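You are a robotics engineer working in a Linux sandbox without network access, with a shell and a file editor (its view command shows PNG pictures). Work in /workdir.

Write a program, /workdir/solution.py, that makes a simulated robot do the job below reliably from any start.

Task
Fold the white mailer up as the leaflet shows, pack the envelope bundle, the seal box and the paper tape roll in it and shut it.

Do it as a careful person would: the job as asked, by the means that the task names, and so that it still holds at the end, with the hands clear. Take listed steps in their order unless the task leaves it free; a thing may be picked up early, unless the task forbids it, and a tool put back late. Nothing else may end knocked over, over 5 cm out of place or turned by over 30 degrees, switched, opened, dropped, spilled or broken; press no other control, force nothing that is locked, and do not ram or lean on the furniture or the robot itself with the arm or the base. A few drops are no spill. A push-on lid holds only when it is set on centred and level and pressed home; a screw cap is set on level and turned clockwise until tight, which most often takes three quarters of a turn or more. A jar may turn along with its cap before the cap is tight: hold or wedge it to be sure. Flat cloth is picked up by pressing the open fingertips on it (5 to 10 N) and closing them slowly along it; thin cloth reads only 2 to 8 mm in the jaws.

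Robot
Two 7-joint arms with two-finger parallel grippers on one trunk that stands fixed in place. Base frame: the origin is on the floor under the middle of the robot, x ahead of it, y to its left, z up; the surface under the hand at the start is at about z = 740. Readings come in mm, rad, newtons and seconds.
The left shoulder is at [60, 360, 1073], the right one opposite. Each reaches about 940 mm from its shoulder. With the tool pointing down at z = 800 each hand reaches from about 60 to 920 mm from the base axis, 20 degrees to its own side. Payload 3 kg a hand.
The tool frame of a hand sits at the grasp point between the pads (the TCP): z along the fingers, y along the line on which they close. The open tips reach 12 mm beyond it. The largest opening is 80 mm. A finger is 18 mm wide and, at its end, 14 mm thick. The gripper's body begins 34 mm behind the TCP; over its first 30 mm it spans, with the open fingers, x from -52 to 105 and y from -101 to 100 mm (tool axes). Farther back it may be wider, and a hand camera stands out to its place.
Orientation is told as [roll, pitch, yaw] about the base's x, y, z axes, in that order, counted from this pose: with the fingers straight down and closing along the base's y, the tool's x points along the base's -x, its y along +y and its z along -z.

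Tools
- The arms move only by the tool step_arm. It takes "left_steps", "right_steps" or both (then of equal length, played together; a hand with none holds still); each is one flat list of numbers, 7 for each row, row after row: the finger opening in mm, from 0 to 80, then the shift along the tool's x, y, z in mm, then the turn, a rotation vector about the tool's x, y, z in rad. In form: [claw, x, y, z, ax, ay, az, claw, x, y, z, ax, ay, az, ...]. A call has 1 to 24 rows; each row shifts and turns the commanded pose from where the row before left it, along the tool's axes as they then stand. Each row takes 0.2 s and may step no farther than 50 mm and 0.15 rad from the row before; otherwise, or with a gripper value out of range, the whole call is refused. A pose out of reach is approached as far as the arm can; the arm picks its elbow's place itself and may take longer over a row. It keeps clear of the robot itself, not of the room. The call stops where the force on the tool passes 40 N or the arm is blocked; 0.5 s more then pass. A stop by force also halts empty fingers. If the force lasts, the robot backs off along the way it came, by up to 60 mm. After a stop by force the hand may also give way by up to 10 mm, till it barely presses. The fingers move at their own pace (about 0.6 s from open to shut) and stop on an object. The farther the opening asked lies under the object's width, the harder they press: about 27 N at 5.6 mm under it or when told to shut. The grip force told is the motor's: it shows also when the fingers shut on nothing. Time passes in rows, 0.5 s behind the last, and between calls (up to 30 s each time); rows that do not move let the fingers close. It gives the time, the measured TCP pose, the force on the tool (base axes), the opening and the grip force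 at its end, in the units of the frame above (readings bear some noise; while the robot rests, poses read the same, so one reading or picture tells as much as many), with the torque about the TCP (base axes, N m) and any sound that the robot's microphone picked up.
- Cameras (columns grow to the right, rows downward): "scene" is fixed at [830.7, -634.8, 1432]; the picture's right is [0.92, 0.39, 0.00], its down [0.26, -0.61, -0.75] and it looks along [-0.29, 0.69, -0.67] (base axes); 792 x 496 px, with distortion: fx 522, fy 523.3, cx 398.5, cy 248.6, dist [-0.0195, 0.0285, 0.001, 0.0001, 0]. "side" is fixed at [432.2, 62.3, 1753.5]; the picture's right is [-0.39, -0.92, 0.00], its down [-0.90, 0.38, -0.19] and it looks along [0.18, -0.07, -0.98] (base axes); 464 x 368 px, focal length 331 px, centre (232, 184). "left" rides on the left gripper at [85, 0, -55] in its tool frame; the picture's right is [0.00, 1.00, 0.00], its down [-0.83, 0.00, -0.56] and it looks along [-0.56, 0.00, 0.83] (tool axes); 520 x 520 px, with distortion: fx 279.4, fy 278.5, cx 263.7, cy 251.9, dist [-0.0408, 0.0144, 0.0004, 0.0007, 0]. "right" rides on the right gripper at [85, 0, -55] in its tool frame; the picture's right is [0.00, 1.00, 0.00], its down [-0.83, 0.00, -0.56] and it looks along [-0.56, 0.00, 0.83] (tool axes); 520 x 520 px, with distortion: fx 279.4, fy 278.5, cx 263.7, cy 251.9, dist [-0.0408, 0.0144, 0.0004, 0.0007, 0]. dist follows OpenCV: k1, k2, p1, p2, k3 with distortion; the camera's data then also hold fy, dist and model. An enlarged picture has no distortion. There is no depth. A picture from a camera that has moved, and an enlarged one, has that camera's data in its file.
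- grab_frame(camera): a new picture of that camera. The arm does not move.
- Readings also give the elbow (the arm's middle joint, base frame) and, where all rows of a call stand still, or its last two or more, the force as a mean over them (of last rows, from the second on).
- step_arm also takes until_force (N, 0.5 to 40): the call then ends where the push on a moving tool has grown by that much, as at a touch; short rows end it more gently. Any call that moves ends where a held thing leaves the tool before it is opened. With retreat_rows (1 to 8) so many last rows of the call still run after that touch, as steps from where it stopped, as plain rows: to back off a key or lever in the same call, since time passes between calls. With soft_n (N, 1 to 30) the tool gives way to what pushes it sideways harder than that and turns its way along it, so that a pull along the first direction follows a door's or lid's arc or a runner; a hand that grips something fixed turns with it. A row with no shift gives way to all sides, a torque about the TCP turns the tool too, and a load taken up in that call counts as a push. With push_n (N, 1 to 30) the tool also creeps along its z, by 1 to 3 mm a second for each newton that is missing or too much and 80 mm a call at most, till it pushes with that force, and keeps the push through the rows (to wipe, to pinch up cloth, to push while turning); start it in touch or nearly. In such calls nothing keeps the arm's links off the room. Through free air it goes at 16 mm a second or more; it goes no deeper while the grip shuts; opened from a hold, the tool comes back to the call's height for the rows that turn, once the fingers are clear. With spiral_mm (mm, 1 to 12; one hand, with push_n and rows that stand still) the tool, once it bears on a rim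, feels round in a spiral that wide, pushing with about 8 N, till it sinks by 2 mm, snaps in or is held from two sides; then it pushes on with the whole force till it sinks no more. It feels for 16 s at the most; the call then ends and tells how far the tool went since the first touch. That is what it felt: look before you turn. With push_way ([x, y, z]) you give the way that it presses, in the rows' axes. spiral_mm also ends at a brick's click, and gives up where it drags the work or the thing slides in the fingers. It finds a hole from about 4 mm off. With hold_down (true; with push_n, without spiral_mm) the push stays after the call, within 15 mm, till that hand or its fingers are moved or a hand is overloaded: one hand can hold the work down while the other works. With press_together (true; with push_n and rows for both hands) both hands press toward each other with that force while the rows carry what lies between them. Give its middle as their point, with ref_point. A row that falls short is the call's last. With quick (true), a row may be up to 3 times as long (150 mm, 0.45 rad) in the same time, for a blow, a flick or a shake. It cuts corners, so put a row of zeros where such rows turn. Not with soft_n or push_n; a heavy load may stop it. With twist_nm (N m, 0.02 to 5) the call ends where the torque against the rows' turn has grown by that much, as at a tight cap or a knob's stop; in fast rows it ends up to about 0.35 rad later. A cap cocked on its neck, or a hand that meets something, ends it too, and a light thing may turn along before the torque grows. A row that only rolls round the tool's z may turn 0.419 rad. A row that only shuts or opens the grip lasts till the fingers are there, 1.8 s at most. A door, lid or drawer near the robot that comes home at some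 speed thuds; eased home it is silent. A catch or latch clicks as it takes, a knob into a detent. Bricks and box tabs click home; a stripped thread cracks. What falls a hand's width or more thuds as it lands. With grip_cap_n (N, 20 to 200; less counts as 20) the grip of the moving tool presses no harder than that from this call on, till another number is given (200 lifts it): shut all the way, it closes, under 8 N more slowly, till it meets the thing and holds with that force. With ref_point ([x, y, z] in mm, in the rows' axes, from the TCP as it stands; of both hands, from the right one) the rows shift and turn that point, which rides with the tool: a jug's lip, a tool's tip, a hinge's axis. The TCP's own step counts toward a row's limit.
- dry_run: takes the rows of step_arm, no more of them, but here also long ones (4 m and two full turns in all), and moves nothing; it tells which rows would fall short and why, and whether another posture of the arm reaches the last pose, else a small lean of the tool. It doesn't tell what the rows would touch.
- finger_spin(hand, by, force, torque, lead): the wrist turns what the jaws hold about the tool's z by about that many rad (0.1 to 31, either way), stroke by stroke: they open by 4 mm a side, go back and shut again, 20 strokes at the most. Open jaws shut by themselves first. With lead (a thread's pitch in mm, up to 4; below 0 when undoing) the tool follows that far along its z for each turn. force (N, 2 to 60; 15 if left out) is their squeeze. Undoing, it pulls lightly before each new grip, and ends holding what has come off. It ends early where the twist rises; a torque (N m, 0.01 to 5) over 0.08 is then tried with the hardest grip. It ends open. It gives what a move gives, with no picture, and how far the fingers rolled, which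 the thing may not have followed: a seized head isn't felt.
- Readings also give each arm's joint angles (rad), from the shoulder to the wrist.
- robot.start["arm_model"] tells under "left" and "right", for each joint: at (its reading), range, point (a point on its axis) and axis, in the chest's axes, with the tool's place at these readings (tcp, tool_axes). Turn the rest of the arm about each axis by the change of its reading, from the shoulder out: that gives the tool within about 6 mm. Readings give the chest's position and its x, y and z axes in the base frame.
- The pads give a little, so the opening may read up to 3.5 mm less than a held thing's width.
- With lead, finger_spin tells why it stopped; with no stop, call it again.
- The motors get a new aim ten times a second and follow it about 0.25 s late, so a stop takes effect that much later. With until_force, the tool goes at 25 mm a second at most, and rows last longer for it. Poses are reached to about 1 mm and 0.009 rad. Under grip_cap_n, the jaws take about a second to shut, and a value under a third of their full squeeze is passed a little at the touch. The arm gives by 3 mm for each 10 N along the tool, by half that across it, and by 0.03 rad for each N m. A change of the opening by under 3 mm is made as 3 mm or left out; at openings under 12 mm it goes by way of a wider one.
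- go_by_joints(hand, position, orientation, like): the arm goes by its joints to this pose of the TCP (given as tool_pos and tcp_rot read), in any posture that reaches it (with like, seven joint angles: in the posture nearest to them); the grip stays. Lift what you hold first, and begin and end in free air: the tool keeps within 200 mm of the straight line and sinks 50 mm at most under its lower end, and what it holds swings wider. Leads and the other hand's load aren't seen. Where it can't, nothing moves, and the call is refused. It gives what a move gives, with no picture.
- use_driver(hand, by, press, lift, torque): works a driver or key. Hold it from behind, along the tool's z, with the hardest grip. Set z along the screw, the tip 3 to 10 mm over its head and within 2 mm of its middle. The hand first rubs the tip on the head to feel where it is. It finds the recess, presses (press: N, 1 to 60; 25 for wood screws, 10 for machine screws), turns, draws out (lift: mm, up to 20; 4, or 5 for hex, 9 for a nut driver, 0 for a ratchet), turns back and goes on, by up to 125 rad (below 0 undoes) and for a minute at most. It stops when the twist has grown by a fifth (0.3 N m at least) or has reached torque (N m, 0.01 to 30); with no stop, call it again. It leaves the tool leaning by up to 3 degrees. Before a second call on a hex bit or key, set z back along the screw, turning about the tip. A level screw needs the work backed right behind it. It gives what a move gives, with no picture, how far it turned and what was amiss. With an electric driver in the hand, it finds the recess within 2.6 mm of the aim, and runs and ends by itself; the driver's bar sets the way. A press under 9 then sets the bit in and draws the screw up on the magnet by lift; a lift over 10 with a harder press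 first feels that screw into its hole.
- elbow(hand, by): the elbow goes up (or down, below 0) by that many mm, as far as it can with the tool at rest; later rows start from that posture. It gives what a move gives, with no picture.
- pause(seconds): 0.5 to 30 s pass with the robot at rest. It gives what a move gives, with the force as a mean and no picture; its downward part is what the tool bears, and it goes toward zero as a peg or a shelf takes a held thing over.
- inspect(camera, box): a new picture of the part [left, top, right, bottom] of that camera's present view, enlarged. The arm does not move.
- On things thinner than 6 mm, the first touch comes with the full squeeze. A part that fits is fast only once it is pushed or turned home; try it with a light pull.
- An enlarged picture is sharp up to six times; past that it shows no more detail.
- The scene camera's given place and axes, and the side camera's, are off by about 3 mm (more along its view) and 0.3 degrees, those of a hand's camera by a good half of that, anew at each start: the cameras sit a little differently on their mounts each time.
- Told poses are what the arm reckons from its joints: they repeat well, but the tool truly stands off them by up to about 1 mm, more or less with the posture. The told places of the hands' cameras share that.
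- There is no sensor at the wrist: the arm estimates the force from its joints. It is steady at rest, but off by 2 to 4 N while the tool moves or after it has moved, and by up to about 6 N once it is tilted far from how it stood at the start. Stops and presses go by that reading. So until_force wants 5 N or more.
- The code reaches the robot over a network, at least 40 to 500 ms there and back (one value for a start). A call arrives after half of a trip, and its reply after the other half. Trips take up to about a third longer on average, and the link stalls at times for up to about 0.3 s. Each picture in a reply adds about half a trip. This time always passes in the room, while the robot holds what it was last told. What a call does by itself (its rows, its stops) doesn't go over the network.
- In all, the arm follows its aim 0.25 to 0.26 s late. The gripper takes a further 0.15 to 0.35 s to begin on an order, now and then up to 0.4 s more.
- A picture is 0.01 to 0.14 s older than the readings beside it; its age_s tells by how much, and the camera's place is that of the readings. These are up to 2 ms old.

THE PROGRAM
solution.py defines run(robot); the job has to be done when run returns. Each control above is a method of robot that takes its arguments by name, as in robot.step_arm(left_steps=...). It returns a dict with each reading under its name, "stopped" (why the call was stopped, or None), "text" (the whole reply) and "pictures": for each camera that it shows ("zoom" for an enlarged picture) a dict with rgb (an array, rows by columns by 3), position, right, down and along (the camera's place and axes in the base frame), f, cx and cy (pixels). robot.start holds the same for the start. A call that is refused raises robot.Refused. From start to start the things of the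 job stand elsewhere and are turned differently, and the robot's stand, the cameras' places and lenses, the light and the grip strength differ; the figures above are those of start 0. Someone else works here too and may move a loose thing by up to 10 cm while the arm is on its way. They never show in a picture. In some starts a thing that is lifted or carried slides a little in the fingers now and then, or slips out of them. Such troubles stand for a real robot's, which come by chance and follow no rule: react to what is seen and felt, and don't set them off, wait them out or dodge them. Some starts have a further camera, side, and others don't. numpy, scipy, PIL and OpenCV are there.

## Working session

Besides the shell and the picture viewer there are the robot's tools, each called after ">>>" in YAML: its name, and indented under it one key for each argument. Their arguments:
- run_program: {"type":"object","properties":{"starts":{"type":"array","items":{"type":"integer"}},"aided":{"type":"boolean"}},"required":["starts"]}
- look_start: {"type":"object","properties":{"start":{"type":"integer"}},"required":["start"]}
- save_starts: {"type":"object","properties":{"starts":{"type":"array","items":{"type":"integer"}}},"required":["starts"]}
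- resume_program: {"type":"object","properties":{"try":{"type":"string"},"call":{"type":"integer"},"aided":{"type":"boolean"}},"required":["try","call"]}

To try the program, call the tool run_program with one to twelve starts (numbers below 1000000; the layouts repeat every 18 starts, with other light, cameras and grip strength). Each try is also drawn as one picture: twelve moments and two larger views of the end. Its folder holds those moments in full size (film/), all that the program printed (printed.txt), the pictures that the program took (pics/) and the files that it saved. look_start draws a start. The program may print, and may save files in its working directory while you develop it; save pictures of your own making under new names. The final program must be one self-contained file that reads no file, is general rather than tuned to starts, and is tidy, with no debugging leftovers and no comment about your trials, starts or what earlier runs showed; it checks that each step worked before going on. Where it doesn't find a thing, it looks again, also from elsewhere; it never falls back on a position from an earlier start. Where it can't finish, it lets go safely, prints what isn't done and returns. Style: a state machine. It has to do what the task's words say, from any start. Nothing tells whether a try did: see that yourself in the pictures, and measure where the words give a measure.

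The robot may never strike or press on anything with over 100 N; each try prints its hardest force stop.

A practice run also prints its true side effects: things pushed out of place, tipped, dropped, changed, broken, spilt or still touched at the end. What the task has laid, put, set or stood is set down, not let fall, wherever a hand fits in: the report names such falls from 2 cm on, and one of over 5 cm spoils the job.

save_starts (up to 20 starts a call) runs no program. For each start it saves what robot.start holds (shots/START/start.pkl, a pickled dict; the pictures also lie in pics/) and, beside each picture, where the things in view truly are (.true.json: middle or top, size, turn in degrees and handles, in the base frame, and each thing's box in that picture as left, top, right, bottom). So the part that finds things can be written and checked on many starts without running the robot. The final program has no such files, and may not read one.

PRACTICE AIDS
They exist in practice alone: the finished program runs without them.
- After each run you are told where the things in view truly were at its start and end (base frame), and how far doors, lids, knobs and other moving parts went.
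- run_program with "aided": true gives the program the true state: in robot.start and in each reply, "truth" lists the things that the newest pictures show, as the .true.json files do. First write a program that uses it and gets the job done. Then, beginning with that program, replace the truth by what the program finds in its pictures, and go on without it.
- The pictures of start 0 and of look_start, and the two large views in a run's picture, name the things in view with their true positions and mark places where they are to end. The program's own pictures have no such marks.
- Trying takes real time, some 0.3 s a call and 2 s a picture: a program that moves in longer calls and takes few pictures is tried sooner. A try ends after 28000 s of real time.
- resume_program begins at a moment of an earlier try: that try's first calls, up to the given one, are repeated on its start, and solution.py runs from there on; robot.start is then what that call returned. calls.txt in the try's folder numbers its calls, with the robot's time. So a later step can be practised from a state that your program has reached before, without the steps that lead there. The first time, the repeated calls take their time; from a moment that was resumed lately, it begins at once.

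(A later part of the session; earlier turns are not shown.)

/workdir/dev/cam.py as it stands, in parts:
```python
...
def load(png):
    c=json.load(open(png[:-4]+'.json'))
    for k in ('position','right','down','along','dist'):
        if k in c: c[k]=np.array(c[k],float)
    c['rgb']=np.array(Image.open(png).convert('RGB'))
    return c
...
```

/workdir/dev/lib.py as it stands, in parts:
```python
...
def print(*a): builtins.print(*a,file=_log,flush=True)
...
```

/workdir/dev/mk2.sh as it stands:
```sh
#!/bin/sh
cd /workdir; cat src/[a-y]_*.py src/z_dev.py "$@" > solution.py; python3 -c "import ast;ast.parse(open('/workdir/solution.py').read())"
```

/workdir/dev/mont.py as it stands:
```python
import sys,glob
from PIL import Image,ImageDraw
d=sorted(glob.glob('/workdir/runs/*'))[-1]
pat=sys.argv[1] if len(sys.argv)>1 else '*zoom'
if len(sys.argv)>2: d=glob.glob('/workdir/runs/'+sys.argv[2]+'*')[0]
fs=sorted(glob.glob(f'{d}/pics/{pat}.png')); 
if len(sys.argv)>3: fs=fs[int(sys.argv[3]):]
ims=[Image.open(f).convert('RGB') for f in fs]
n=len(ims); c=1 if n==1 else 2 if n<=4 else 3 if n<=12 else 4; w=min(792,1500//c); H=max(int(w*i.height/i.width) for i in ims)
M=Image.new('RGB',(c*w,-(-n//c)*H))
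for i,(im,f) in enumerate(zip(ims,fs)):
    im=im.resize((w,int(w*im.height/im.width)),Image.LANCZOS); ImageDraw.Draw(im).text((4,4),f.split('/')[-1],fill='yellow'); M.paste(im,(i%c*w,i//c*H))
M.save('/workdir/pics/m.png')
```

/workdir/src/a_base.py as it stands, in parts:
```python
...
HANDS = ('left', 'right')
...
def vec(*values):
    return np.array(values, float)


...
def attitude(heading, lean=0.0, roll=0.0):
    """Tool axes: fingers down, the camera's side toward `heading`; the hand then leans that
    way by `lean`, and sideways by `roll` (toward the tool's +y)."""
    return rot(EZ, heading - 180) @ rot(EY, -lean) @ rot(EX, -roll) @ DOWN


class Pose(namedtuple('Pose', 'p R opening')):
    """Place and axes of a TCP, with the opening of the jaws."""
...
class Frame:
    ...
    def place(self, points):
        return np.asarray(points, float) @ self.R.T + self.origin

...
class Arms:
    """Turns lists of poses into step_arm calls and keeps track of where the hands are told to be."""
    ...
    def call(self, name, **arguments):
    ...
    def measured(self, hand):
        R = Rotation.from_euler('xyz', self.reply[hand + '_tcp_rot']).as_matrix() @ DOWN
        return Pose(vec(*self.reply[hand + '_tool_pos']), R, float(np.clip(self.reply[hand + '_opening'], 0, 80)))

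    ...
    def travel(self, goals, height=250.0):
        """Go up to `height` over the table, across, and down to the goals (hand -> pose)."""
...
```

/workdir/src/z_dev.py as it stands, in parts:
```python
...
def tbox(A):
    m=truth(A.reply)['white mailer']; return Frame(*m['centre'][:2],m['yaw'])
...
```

View /workdir/runs/044_start0/film.png

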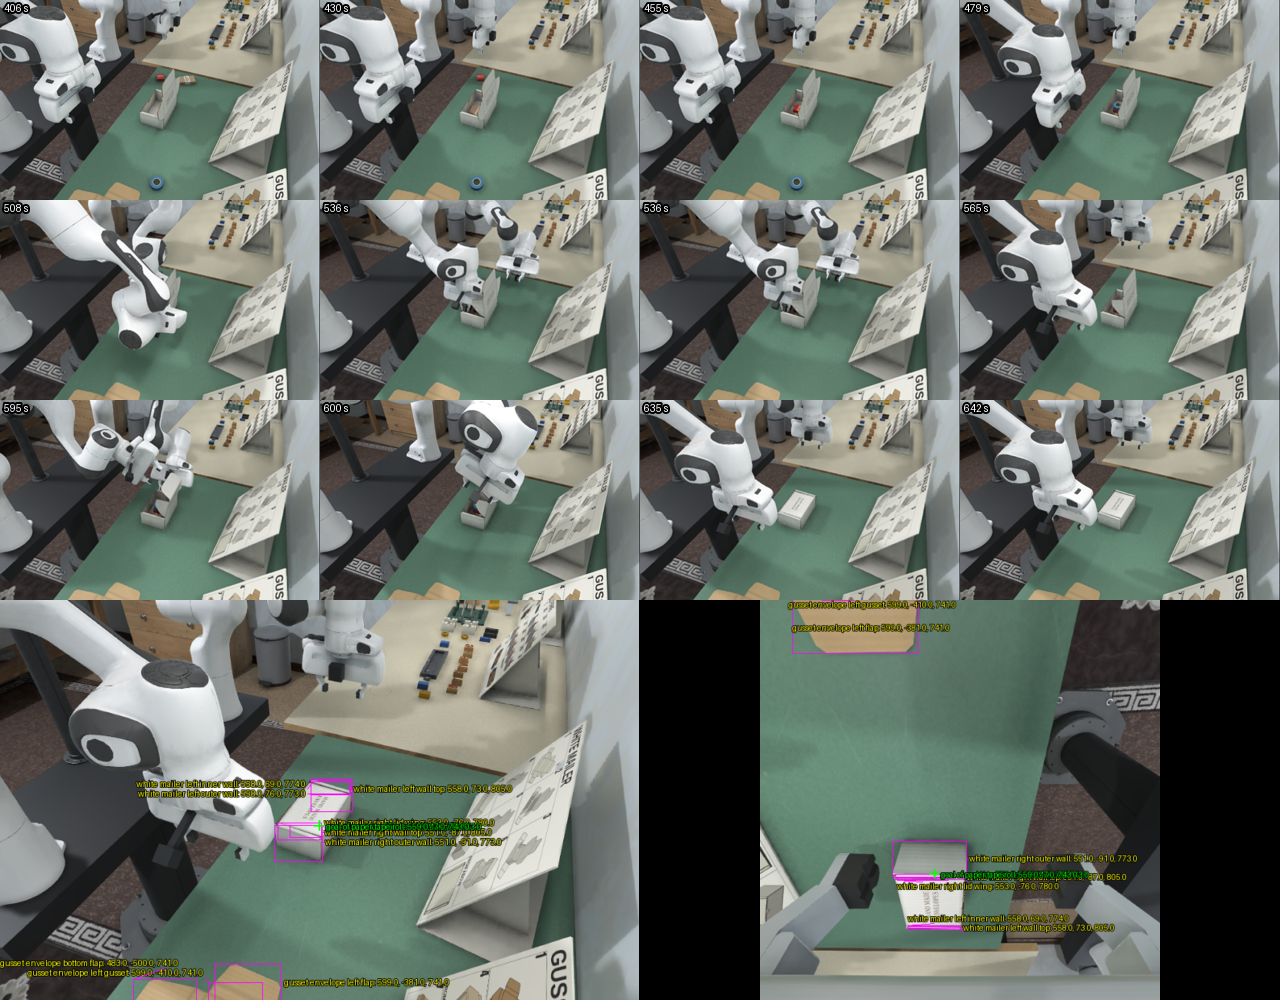

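```bash
cd /workdir && python3 dev/mont.py '*zoom' 044 -2
```

```text
(no output)
```

View /workdir/pics/m.png

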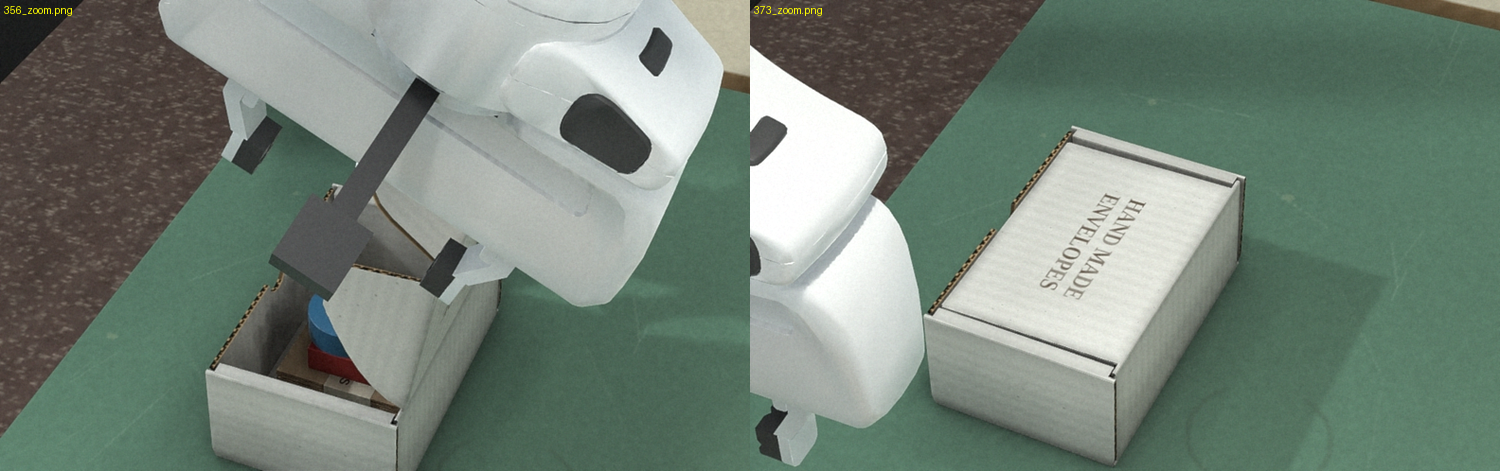

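```bash
cd /workdir && cat dev/map.py; ls shots/0 shots/0/pics; for i in $(seq 0 17); do ls shots/$i/pics | grep -c side.png; done | tr '\n' ' '; python3 - <<'EOF'
import pickle
s=pickle.load(open('/workdir/shots/0/start.pkl','rb'))
print(s.keys()); 
for k,v in s['pictures'].items(): print(k,{a:(b if a!='rgb' else b.shape) for a,b in v.items()})
print(s['arm_model'])
EOF
```

```text
import sys,json,glob; sys.path.insert(0,'dev')
from geo import *; from cam import *
from PIL import Image,ImageDraw
S=.36
tiles=[]
for s in range(18):
    T={}
    for f in glob.glob(f'shots/{s}/pics/*.true.json'):
        d=json.load(open(f))
        for t in (d if isinstance(d,list) else d['things']): T[t['name']]=t
    c=load(f'shots/{s}/pics/000_side.png')
    im,ok=ortho(c,(0,0,740),(0,-1,0),(1,0,0),(-550,600),(280,1000),S)
    im=Image.fromarray(im); D=ImageDraw.Draw(im)
    px=lambda p:((-p[1]+550)*S,(1000-p[0])*S)
    for n,t in T.items():
        if 'size' in t and 'centre' in t and 'now' not in t:
            R=rot((0,0,1),t['yaw']); w,h=t['size'][:2]
            D.polygon([px(np.array(t['centre'])+R@(a*w/2,b*h/2,0)) for a,b in((1,1),(1,-1),(-1,-1),(-1,1))],outline='yellow')
    m=T['white mailer']; R=rot((0,0,1),m['yaw'])
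    for p in polys({}).values(): D.polygon([px(np.array(m['centre'])+R@q) for q in p],outline='red')
    for x in range(300,1000,100): D.line([px((x,550)),px((x,530))],fill='cyan'); 
    for y in range(-500,600,100): D.line([px((280,y)),px((300,y))],fill='cyan' if y else 'red')
    D.text((5,5),str(s),fill='magenta'); tiles.append(np.array(im))
    print(s,m['centre'][:2],m['yaw'],{n:(t['centre'][:2]) for n,t in T.items() if n in('envelope bundle','seal box','paper tape roll')},[ (n,t['centre']) for n,t in T.items() if 'centre' in t and not n.startswith(('white mailer','gusset envelope ')) and n not in('envelope bundle','seal box','paper tape roll')])
Image.fromarray(np.vstack([np.hstack(tiles[i*3:i*3+3]) for i in range(6)])).save('pics/map.png')
shots/0:
pics
start.pkl

shots/0/pics:
000_left.json
000_left.png
000_left.true.json
000_right.json
000_right.png
000_right.true.json
000_scene.json
000_scene.png
000_scene.true.json
000_side.json
000_side.png
000_side.true.json
1 1 1 1 1 1 1 1 1 1 1 1 1 1 1 1 1 1 dict_keys(['stopped', 'text', 'time_s', 'left_tool_pos', 'left_tcp_rot', 'left_wrist_force', 'left_wrist_torque', 'left_opening', 'left_finger_force', 'left_joint angles', 'left_elbow', 'right_tool_pos', 'right_tcp_rot', 'right_wrist_force', 'right_wrist_torque', 'right_opening', 'right_finger_force', 'right_joint angles', 'right_elbow', 'chest position', 'chest axes', 'pictures', 'arm_model'])
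scene {'position': array([ 830.7, -634.8, 1432. ]), 'right': array([0.9195, 0.393 , 0.    ]), 'down': array([ 0.2621, -0.6132, -0.7452]), 'along': array([-0.2929,  0.6852, -0.6669]), 'f': 522.0, 'cx': 398.5, 'cy': 248.6, 'fy': 523.3, 'dist': array([-0.0195,  0.0285,  0.001 ,  0.0001,  0.    ]), 'model': 'radial', 'age_s': 0.095, 'rgb': (496, 792, 3)}
right {'position': array([ 425.4, -208.8, 1084.7]), 'right': array([0.0025, 1.    , 0.0019]), 'down': array([ 0.8283, -0.0031,  0.5602]), 'along': array([ 5.602e-01,  2.000e-04, -8.283e-01]), 'f': 279.4, 'cx': 263.7, 'cy': 251.9, 'fy': 278.5, 'dist': array([-0.0408,  0.0144,  0.0004,  0.0007,  0.    ]), 'model': 'radial', 'age_s': 0.095, 'rgb': (520, 520, 3)}
left {'position': array([ 519.5,  330.2, 1073.5]), 'right': array([-1.0e-04,  1.0e+00,  2.9e-03]), 'down': array([ 0.8287, -0.0015,  0.5596]), 'along': array([ 0.5596,  0.0025, -0.8287]), 'f': 279.4, 'cx': 263.7, 'cy': 251.9, 'fy': 278.5, 'dist': array([-0.0408,  0.0144,  0.0004,  0.0007,  0.    ]), 'model': 'radial', 'age_s': 0.108, 'rgb': (520, 520, 3)}
side {'position': array([ 432.2,   62.3, 1753.5]), 'right': array([-0.3872, -0.922 ,  0.    ]), 'down': array([-0.9049,  0.3801, -0.1915]), 'along': array([ 0.1766, -0.0742, -0.9815]), 'f': 331.4, 'cx': 232.0, 'cy': 184.0, 'age_s': 0.091, 'rgb': (368, 464, 3)}
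{'left': {'at': [0.07784, 0.04887, -0.02356, 2.14972, 0.00105, 0.94544, 0.05411], 'range': [[-2.86234, 2.86234], [-1.72788, 1.72788], [-2.86234, 2.86234], [0.10472, 3.03687], [-2.86234, 2.86234], [-0.57596, 3.12414], [-3.64774, 2.07694]], 'point': [[60.0, 360.0, 0.0], [60.0, 360.0, 0.0], [75.4, 358.8, 315.6], [157.7, 354.3, 311.6], [516.4, 335.0, 152.8], [516.4, 335.0, 152.8], [604.0, 330.3, 45.6]], 'axis': [[0.0, 0.0, -1.0], [0.0778, 0.997, 0.0], [-0.0487, 0.0038, -0.9988], [0.0543, 0.9985, 0.0012], [-0.8082, 0.0433, 0.5873], [0.0537, 0.9986, 0.0003], [0.0023, -0.0005, 1.0]], 'slides': [False, False, False, False, False, False, False], 'tcp': [603.8, 330.4, -54.4], 'tool_axes': [[-1.0, -0.0003, 0.0023], [-0.0003, 1.0, 0.0005], [-0.0023, 0.0005, -1.0]]}, 'right': {'at': [0.22358, -0.16616, 0.09774, 2.37086, 0.02007, 0.93777, 0.31015], 'range': [[-2.86234, 2.86234], [-1.72788, 1.72788], [-2.86234, 2.86234], [0.10472, 3.03687], [-2.86234, 2.86234], [-0.57596, 3.12414], [-3.64774, 2.07694]], 'point': [[60.0, -360.0, 0.0], [60.0, -360.0, 0.0], [9.0, -371.6, 311.6], [86.2, -345.8, 325.2], [427.0, -235.6, 164.0], [427.0, -235.6, 164.0], [510.7, -208.9, 56.9]], 'axis': [[0.0, 0.0, 1.0], [-0.2217, 0.9751, 0.0], [-0.1613, -0.0367, 0.9862], [-0.3146, 0.9491, -0.0161], [0.7674, 0.2443, -0.5928], [-0.3033, 0.9529, 0.0], [-0.0014, -0.0004, -1.0]], 'slides': [False, False, False, False, False, False, False], 'tcp': [510.5, -209.0, -43.1], 'tool_axes': [[-1.0, 0.0019, 0.0014], [0.0019, 1.0, -0.0004], [-0.0014, -0.0004, -1.0]]}}
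```

```bash
cd /workdir && python3 dev/map.py
```

```text
0 [577.0, 17.0] -116.0 {'envelope bundle': [601.0, 285.0], 'seal box': [458.0, 253.0], 'paper tape roll': [612.0, -287.0]} []
1 [687.0, -92.0] 114.0 {'envelope bundle': [528.0, 138.0], 'seal box': [698.0, 150.0], 'paper tape roll': [697.0, -407.0]} []
2 [558.0, -100.0] -93.0 {'envelope bundle': [657.0, 190.0], 'seal box': [758.0, 138.0], 'paper tape roll': [695.0, -286.0]} []
3 [667.0, -82.0] 77.0 {'envelope bundle': [720.0, 292.0], 'seal box': [467.0, 148.0], 'paper tape roll': [523.0, -330.0]} []
4 [555.0, 56.0] -126.0 {'envelope bundle': [474.0, 328.0], 'seal box': [692.0, 292.0], 'paper tape roll': [466.0, -226.0]} []
5 [645.0, -19.0] -175.0 {'envelope bundle': [509.0, 253.0], 'seal box': [735.0, 184.0], 'paper tape roll': [490.0, -314.0]} []
6 [650.0, -115.0] -36.0 {'envelope bundle': [696.0, 249.0], 'seal box': [488.0, 214.0], 'paper tape roll': [545.0, -273.0]} []
7 [560.0, -76.0] 43.0 {'envelope bundle': [451.0, 211.0], 'seal box': [650.0, 170.0], 'paper tape roll': [547.0, -310.0]} []
8 [547.0, -49.0] -105.0 {'envelope bundle': [545.0, 236.0], 'seal box': [717.0, 167.0], 'paper tape roll': [729.0, -341.0]} []
9 [576.0, 91.0] -175.0 {'envelope bundle': [497.0, 275.0], 'seal box': [700.0, 276.0], 'paper tape roll': [504.0, -310.0]} []
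10 [476.0, -180.0] -27.0 {'envelope bundle': [484.0, 163.0], 'seal box': [642.0, 130.0], 'paper tape roll': [463.0, -386.0]} [('gusset envelope', [550.0, -600.0, 741.0])]
11 [563.0, -6.0] -137.0 {'envelope bundle': [427.0, 168.0], 'seal box': [759.0, 186.0], 'paper tape roll': [399.0, -229.0]} []
12 [567.0, 32.0] -128.0 {'envelope bundle': [595.0, 348.0], 'seal box': [820.0, 283.0], 'paper tape roll': [651.0, -276.0]} []
13 [549.0, -2.0] -176.0 {'envelope bundle': [413.0, 169.0], 'seal box': [583.0, 182.0], 'paper tape roll': [428.0, -396.0]} []
14 [619.0, -156.0] -110.0 {'envelope bundle': [560.0, 47.0], 'seal box': [794.0, 44.0], 'paper tape roll': [671.0, -363.0]} []
15 [632.0, -137.0] 147.0 {'envelope bundle': [647.0, 121.0], 'seal box': [464.0, 194.0], 'paper tape roll': [485.0, -461.0]} []
16 [487.0, -138.0] -109.0 {'envelope bundle': [412.0, 116.0], 'seal box': [730.0, 36.0], 'paper tape roll': [500.0, -406.0]} []
17 [572.0, 23.0] -152.0 {'envelope bundle': [470.0, 266.0], 'seal box': [652.0, 338.0], 'paper tape roll': [488.0, -201.0]} []
```

View /workdir/pics/map.png

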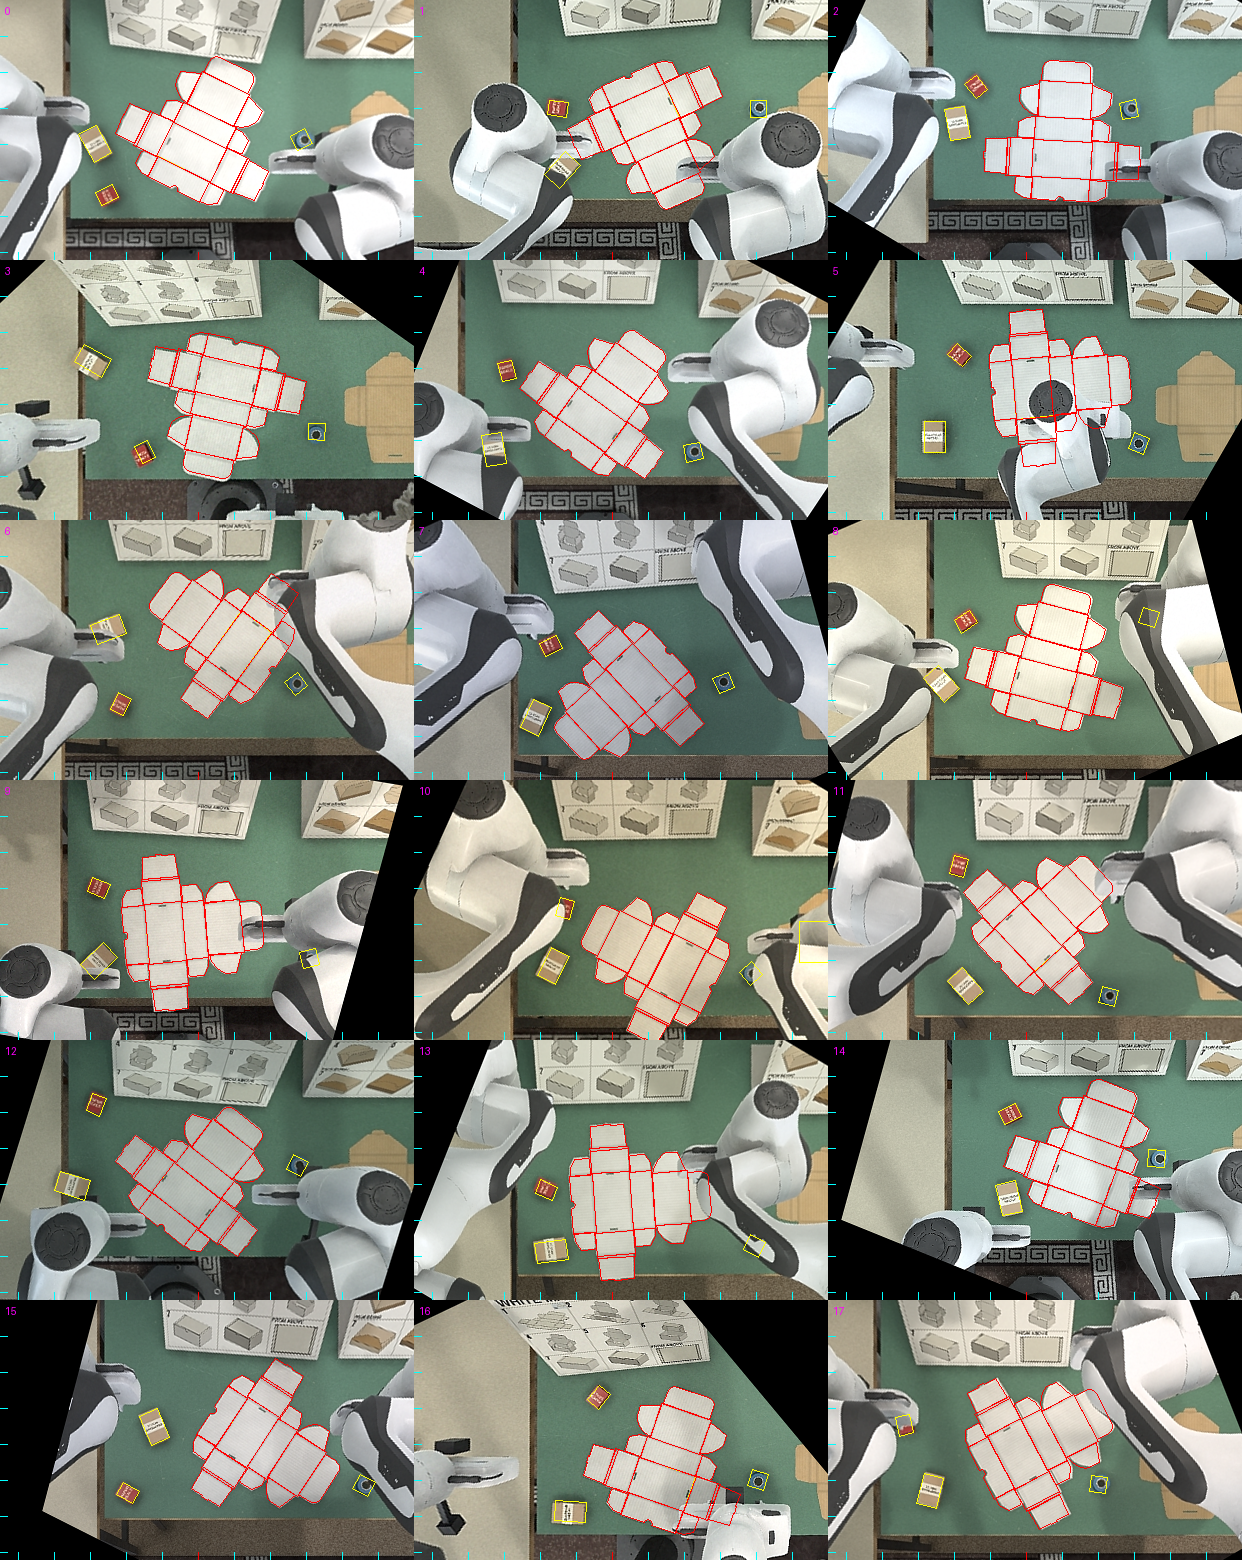

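```bash
cd /workdir && ls runs/044_start0/pics | grep png | tail -22 | tr '\n' ' '; python3 - <<'EOF'
import pickle,json,glob,numpy as np
from PIL import Image
np.set_printoptions(precision=2,suppress=True)
ims=[]
for s in range(18):
    d=pickle.load(open(f'/workdir/shots/{s}/start.pkl','rb')); c=d['pictures']['scene']
    T={}
    for f in glob.glob(f'/workdir/shots/{s}/pics/*.true.json'):
        dd=json.load(open(f))
        for t in (dd if isinstance(dd,list) else dd['things']): T[t['name']]=t
    print(s,c['position'],c['along'],c['f'],c['rgb'].shape,d['pictures']['left']['f'],d['pictures']['left']['rgb'].shape,d['left_tool_pos'],d['right_tool_pos'],np.array(d['left_tcp_rot']),np.array(d['right_tcp_rot']),d['chest position'],T['white mailer']['centre'][2],T['white mailer']['size'],T['envelope bundle']['centre'][2])
    ims.append(np.array(Image.fromarray(c['rgb']).resize((495,310))))
Image.fromarray(np.vstack([np.hstack(ims[i*3:i*3+3]) for i in range(6)])).save('/workdir/pics/m.png')
EOF
```

```text
340_side.png 355_scene.png 356_zoom.png 373_zoom.png 0 [ 830.7 -634.8 1432. ] [-0.29  0.69 -0.67] 522.0 (496, 792, 3) 279.4 (520, 520, 3) [603.9, 330.4, 1018.6] [510.5, -209.1, 1029.8] [0. 0. 0.] [ 0.  0. -0.] [0.1, 0.0, 1073.0] 742.0 [166.0, 103.0, 3.0] 748.0
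1 [ 559.6 -799.9 1444. ] [ 0.08  0.72 -0.69] 600.6 (496, 792, 3) 279.4 (520, 520, 3) [520.6, 127.4, 986.0] [466.1, -230.5, 1036.4] [0. 0. 0.] [-0.    0.    0.01] [-0.0, -0.0, 1073.1] 741.0 [166.0, 103.0, 3.0] 748.0
2 [ 702.4 -605.4 1508.7] [-0.02  0.64 -0.77] 562.3 (496, 792, 3) 279.4 (520, 520, 3) [657.7, 230.9, 1032.3] [505.0, -245.5, 1023.4] [0. 0. 0.] [-0.  0.  0.] [0.1, 0.1, 1073.0] 741.0 [166.0, 103.0, 3.0] 748.0
3 [ 472.3 -781.3 1365.5] [ 0.05  0.81 -0.58] 536.7 (496, 792, 3) 279.4 (520, 520, 3) [629.3, 169.9, 1080.9] [465.2, -249.8, 1072.3] [0. 0. 0.] [0. 0. 0.] [-0.0, -0.2, 1073.0] 741.0 [166.0, 103.0, 3.0] 748.0
4 [  14.6 1092.4 2070.2] [ 0.35 -0.59 -0.73] 647.0 (496, 792, 3) 279.4 (520, 520, 3) [483.1, 269.1, 1060.4] [600.7, -189.9, 1028.2] [0. 0. 0.] [0. 0. 0.] [0.1, -0.0, 1072.9] 741.0 [166.0, 103.0, 3.0] 748.0
5 [ 424.4 -732.6 1436.9] [ 0.13  0.74 -0.66] 566.5 (496, 792, 3) 279.4 (520, 520, 3) [623.3, 232.5, 1023.3] [469.0, -224.1, 1052.2] [0. 0. 0.] [0. 0. 0.] [-0.0, 0.0, 1073.0] 741.0 [166.0, 103.0, 3.0] 748.0
6 [ 824.4  443.1 1613. ] [-0.19 -0.52 -0.83] 493.9 (496, 792, 3) 279.4 (520, 520, 3) [534.3, 213.6, 1055.4] [635.1, -242.8, 1042.1] [ 0. -0.  0.] [ 0. -0. -0.] [0.0, 0.1, 1073.1] 741.0 [166.0, 103.0, 3.0] 748.0
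7 [ 315.4  676.7 1319.3] [ 0.21 -0.81 -0.55] 530.4 (496, 792, 3) 279.4 (520, 520, 3) [553.3, 172.0, 1052.5] [639.4, -270.7, 1080.1] [-0. -0.  0.] [ 0. -0.  0.] [-0.0, -0.1, 1072.8] 741.0 [166.0, 103.0, 3.0] 748.0
8 [ 834.  -497.4 1599.9] [-0.21  0.5  -0.84] 440.5 (496, 792, 3) 279.4 (520, 520, 3) [529.9, 208.5, 987.0] [587.2, -289.4, 1074.8] [0. 0. 0.] [0. 0. 0.] [-0.1, -0.0, 1072.9] 741.0 [166.0, 103.0, 3.0] 748.0
9 [ 456.9  679.6 1467.3] [ 0.11 -0.72 -0.69] 502.8 (496, 792, 3) 279.4 (520, 520, 3) [435.3, 285.3, 1020.3] [519.2, -134.4, 1059.5] [0. 0. 0.] [-0.  0. -0.] [-0.1, -0.0, 1072.8] 741.0 [166.0, 103.0, 3.0] 748.0
10 [ 176.2  536.2 1409.3] [ 0.37 -0.65 -0.66] 647.0 (496, 792, 3) 279.4 (520, 520, 3) [594.2, 115.7, 1062.6] [485.8, -394.4, 979.4] [0. 0. 0.] [0. 0. 0.] [0.1, -0.0, 1073.1] 741.0 [166.0, 103.0, 3.0] 748.0
11 [ 271.6 -949.7 1674.7] [ 0.19  0.72 -0.67] 647.0 (496, 792, 3) 279.4 (520, 520, 3) [497.4, 245.1, 992.4] [516.7, -199.9, 1044.8] [0. 0. 0.] [0. 0. 0.] [-0.1, 0.0, 1073.1] 741.0 [166.0, 103.0, 3.0] 748.0
12 [ 185.5 1011.8 1523.9] [ 0.33 -0.75 -0.57] 647.0 (496, 792, 3) 279.4 (520, 520, 3) [523.8, 247.0, 1035.6] [577.7, -159.6, 1017.3] [0. 0. 0.] [0. 0. 0.] [-0.0, -0.1, 1072.9] 741.0 [166.0, 103.0, 3.0] 748.0
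13 [ -15.4 -898.7 1724.9] [ 0.41  0.6  -0.69] 647.0 (496, 792, 3) 279.4 (520, 520, 3) [598.1, 248.9, 1032.8] [480.6, -206.0, 1050.0] [0. 0. 0.] [0. 0. 0.] [0.1, -0.2, 1072.9] 741.0 [166.0, 103.0, 3.0] 748.0
14 [ 815.3 -676.4 1518. ] [-0.23  0.61 -0.76] 566.5 (496, 792, 3) 279.4 (520, 520, 3) [479.7, 67.9, 1022.3] [566.0, -320.5, 1000.6] [0. 0. 0.] [0. 0. 0.] [0.0, 0.1, 1073.1] 741.0 [166.0, 103.0, 3.0] 748.0
15 [   -8.4 -1375.1  1845.7] [ 0.35  0.72 -0.59] 647.0 (496, 792, 3) 279.4 (520, 520, 3) [566.8, 191.9, 1031.6] [517.9, -367.5, 1010.7] [0. 0. 0.] [ 0. -0.  0.] [0.1, -0.0, 1072.9] 741.0 [166.0, 103.0, 3.0] 748.0
16 [ 105.9  174.1 1618. ] [ 0.35 -0.35 -0.87] 504.4 (496, 792, 3) 279.4 (520, 520, 3) [617.5, 141.1, 1049.0] [525.9, -342.4, 1021.4] [-0.  0.  0.] [-0.  0. -0.] [0.0, 0.0, 1073.0] 741.0 [166.0, 103.0, 3.0] 748.0
17 [ 217.6  995.4 1650.6] [ 0.25 -0.72 -0.65] 647.0 (496, 792, 3) 279.4 (520, 520, 3) [537.2, 288.9, 1071.2] [637.6, -179.3, 1069.8] [0. 0. 0.] [0. 0. 0.] [0.1, -0.1, 1073.0] 741.0 [166.0, 103.0, 3.0] 748.0
```

View /workdir/pics/m.png

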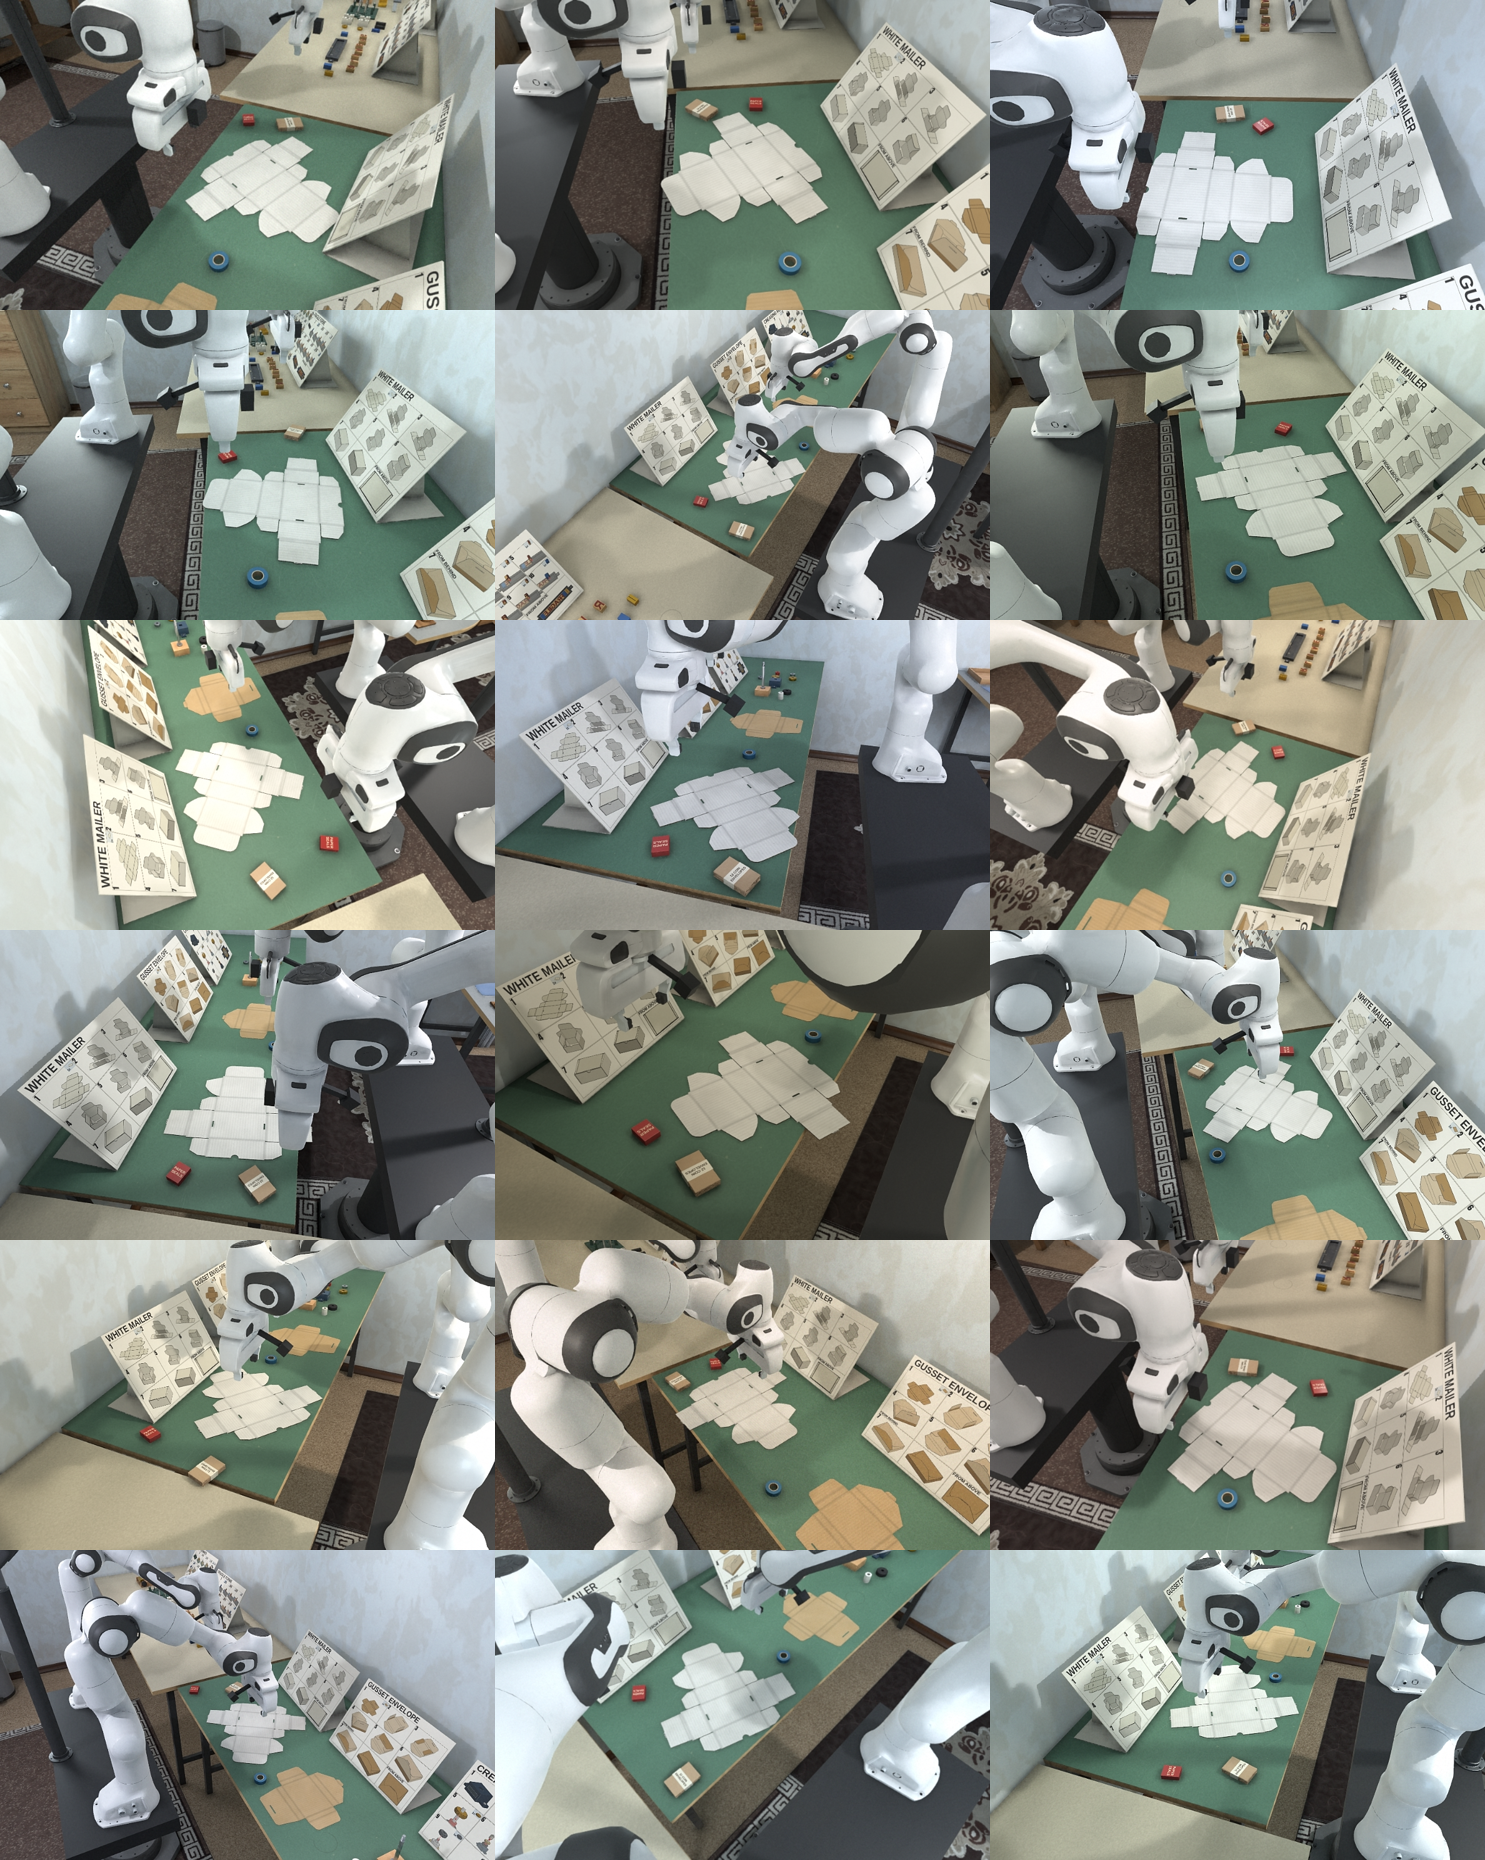

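```bash
cd /workdir
cat > dev/e32.py <<'EOF'
import pickle
def run(robot):
    A=Arms(robot); out=[]
    def shot(tag):
        for h in HANDS:
            r=A.call('grab_frame',camera=h); out.append((tag,h,r['pictures'][h],{k:tuple(A.measured(k)) for k in HANDS},r.get('truth')))
    A.travel({'left':Pose(vec(440,190,1120),attitude(180),80),'right':Pose(vec(440,-260,1120),attitude(180),80)},300); shot('a')
    B=tbox(A); c=B.place((0,60,0))
    A.travel({'left':Pose(vec(c[0],c[1]+130,1050),attitude(90,-15),80),'right':Pose(vec(c[0],c[1]-130,1050),attitude(270,-15),80)},300); shot('b')
    A.travel({'left':Pose(vec(c[0]+40,c[1]+170,1050),attitude(20,-15),80),'right':Pose(vec(c[0]+40,c[1]-170,1050),attitude(340,-15),80)},300); shot('c')
    pickle.dump(out,open('survey.pkl','wb'))
EOF
dev/mk2.sh dev/e32.py
```

```text
(no output)
```

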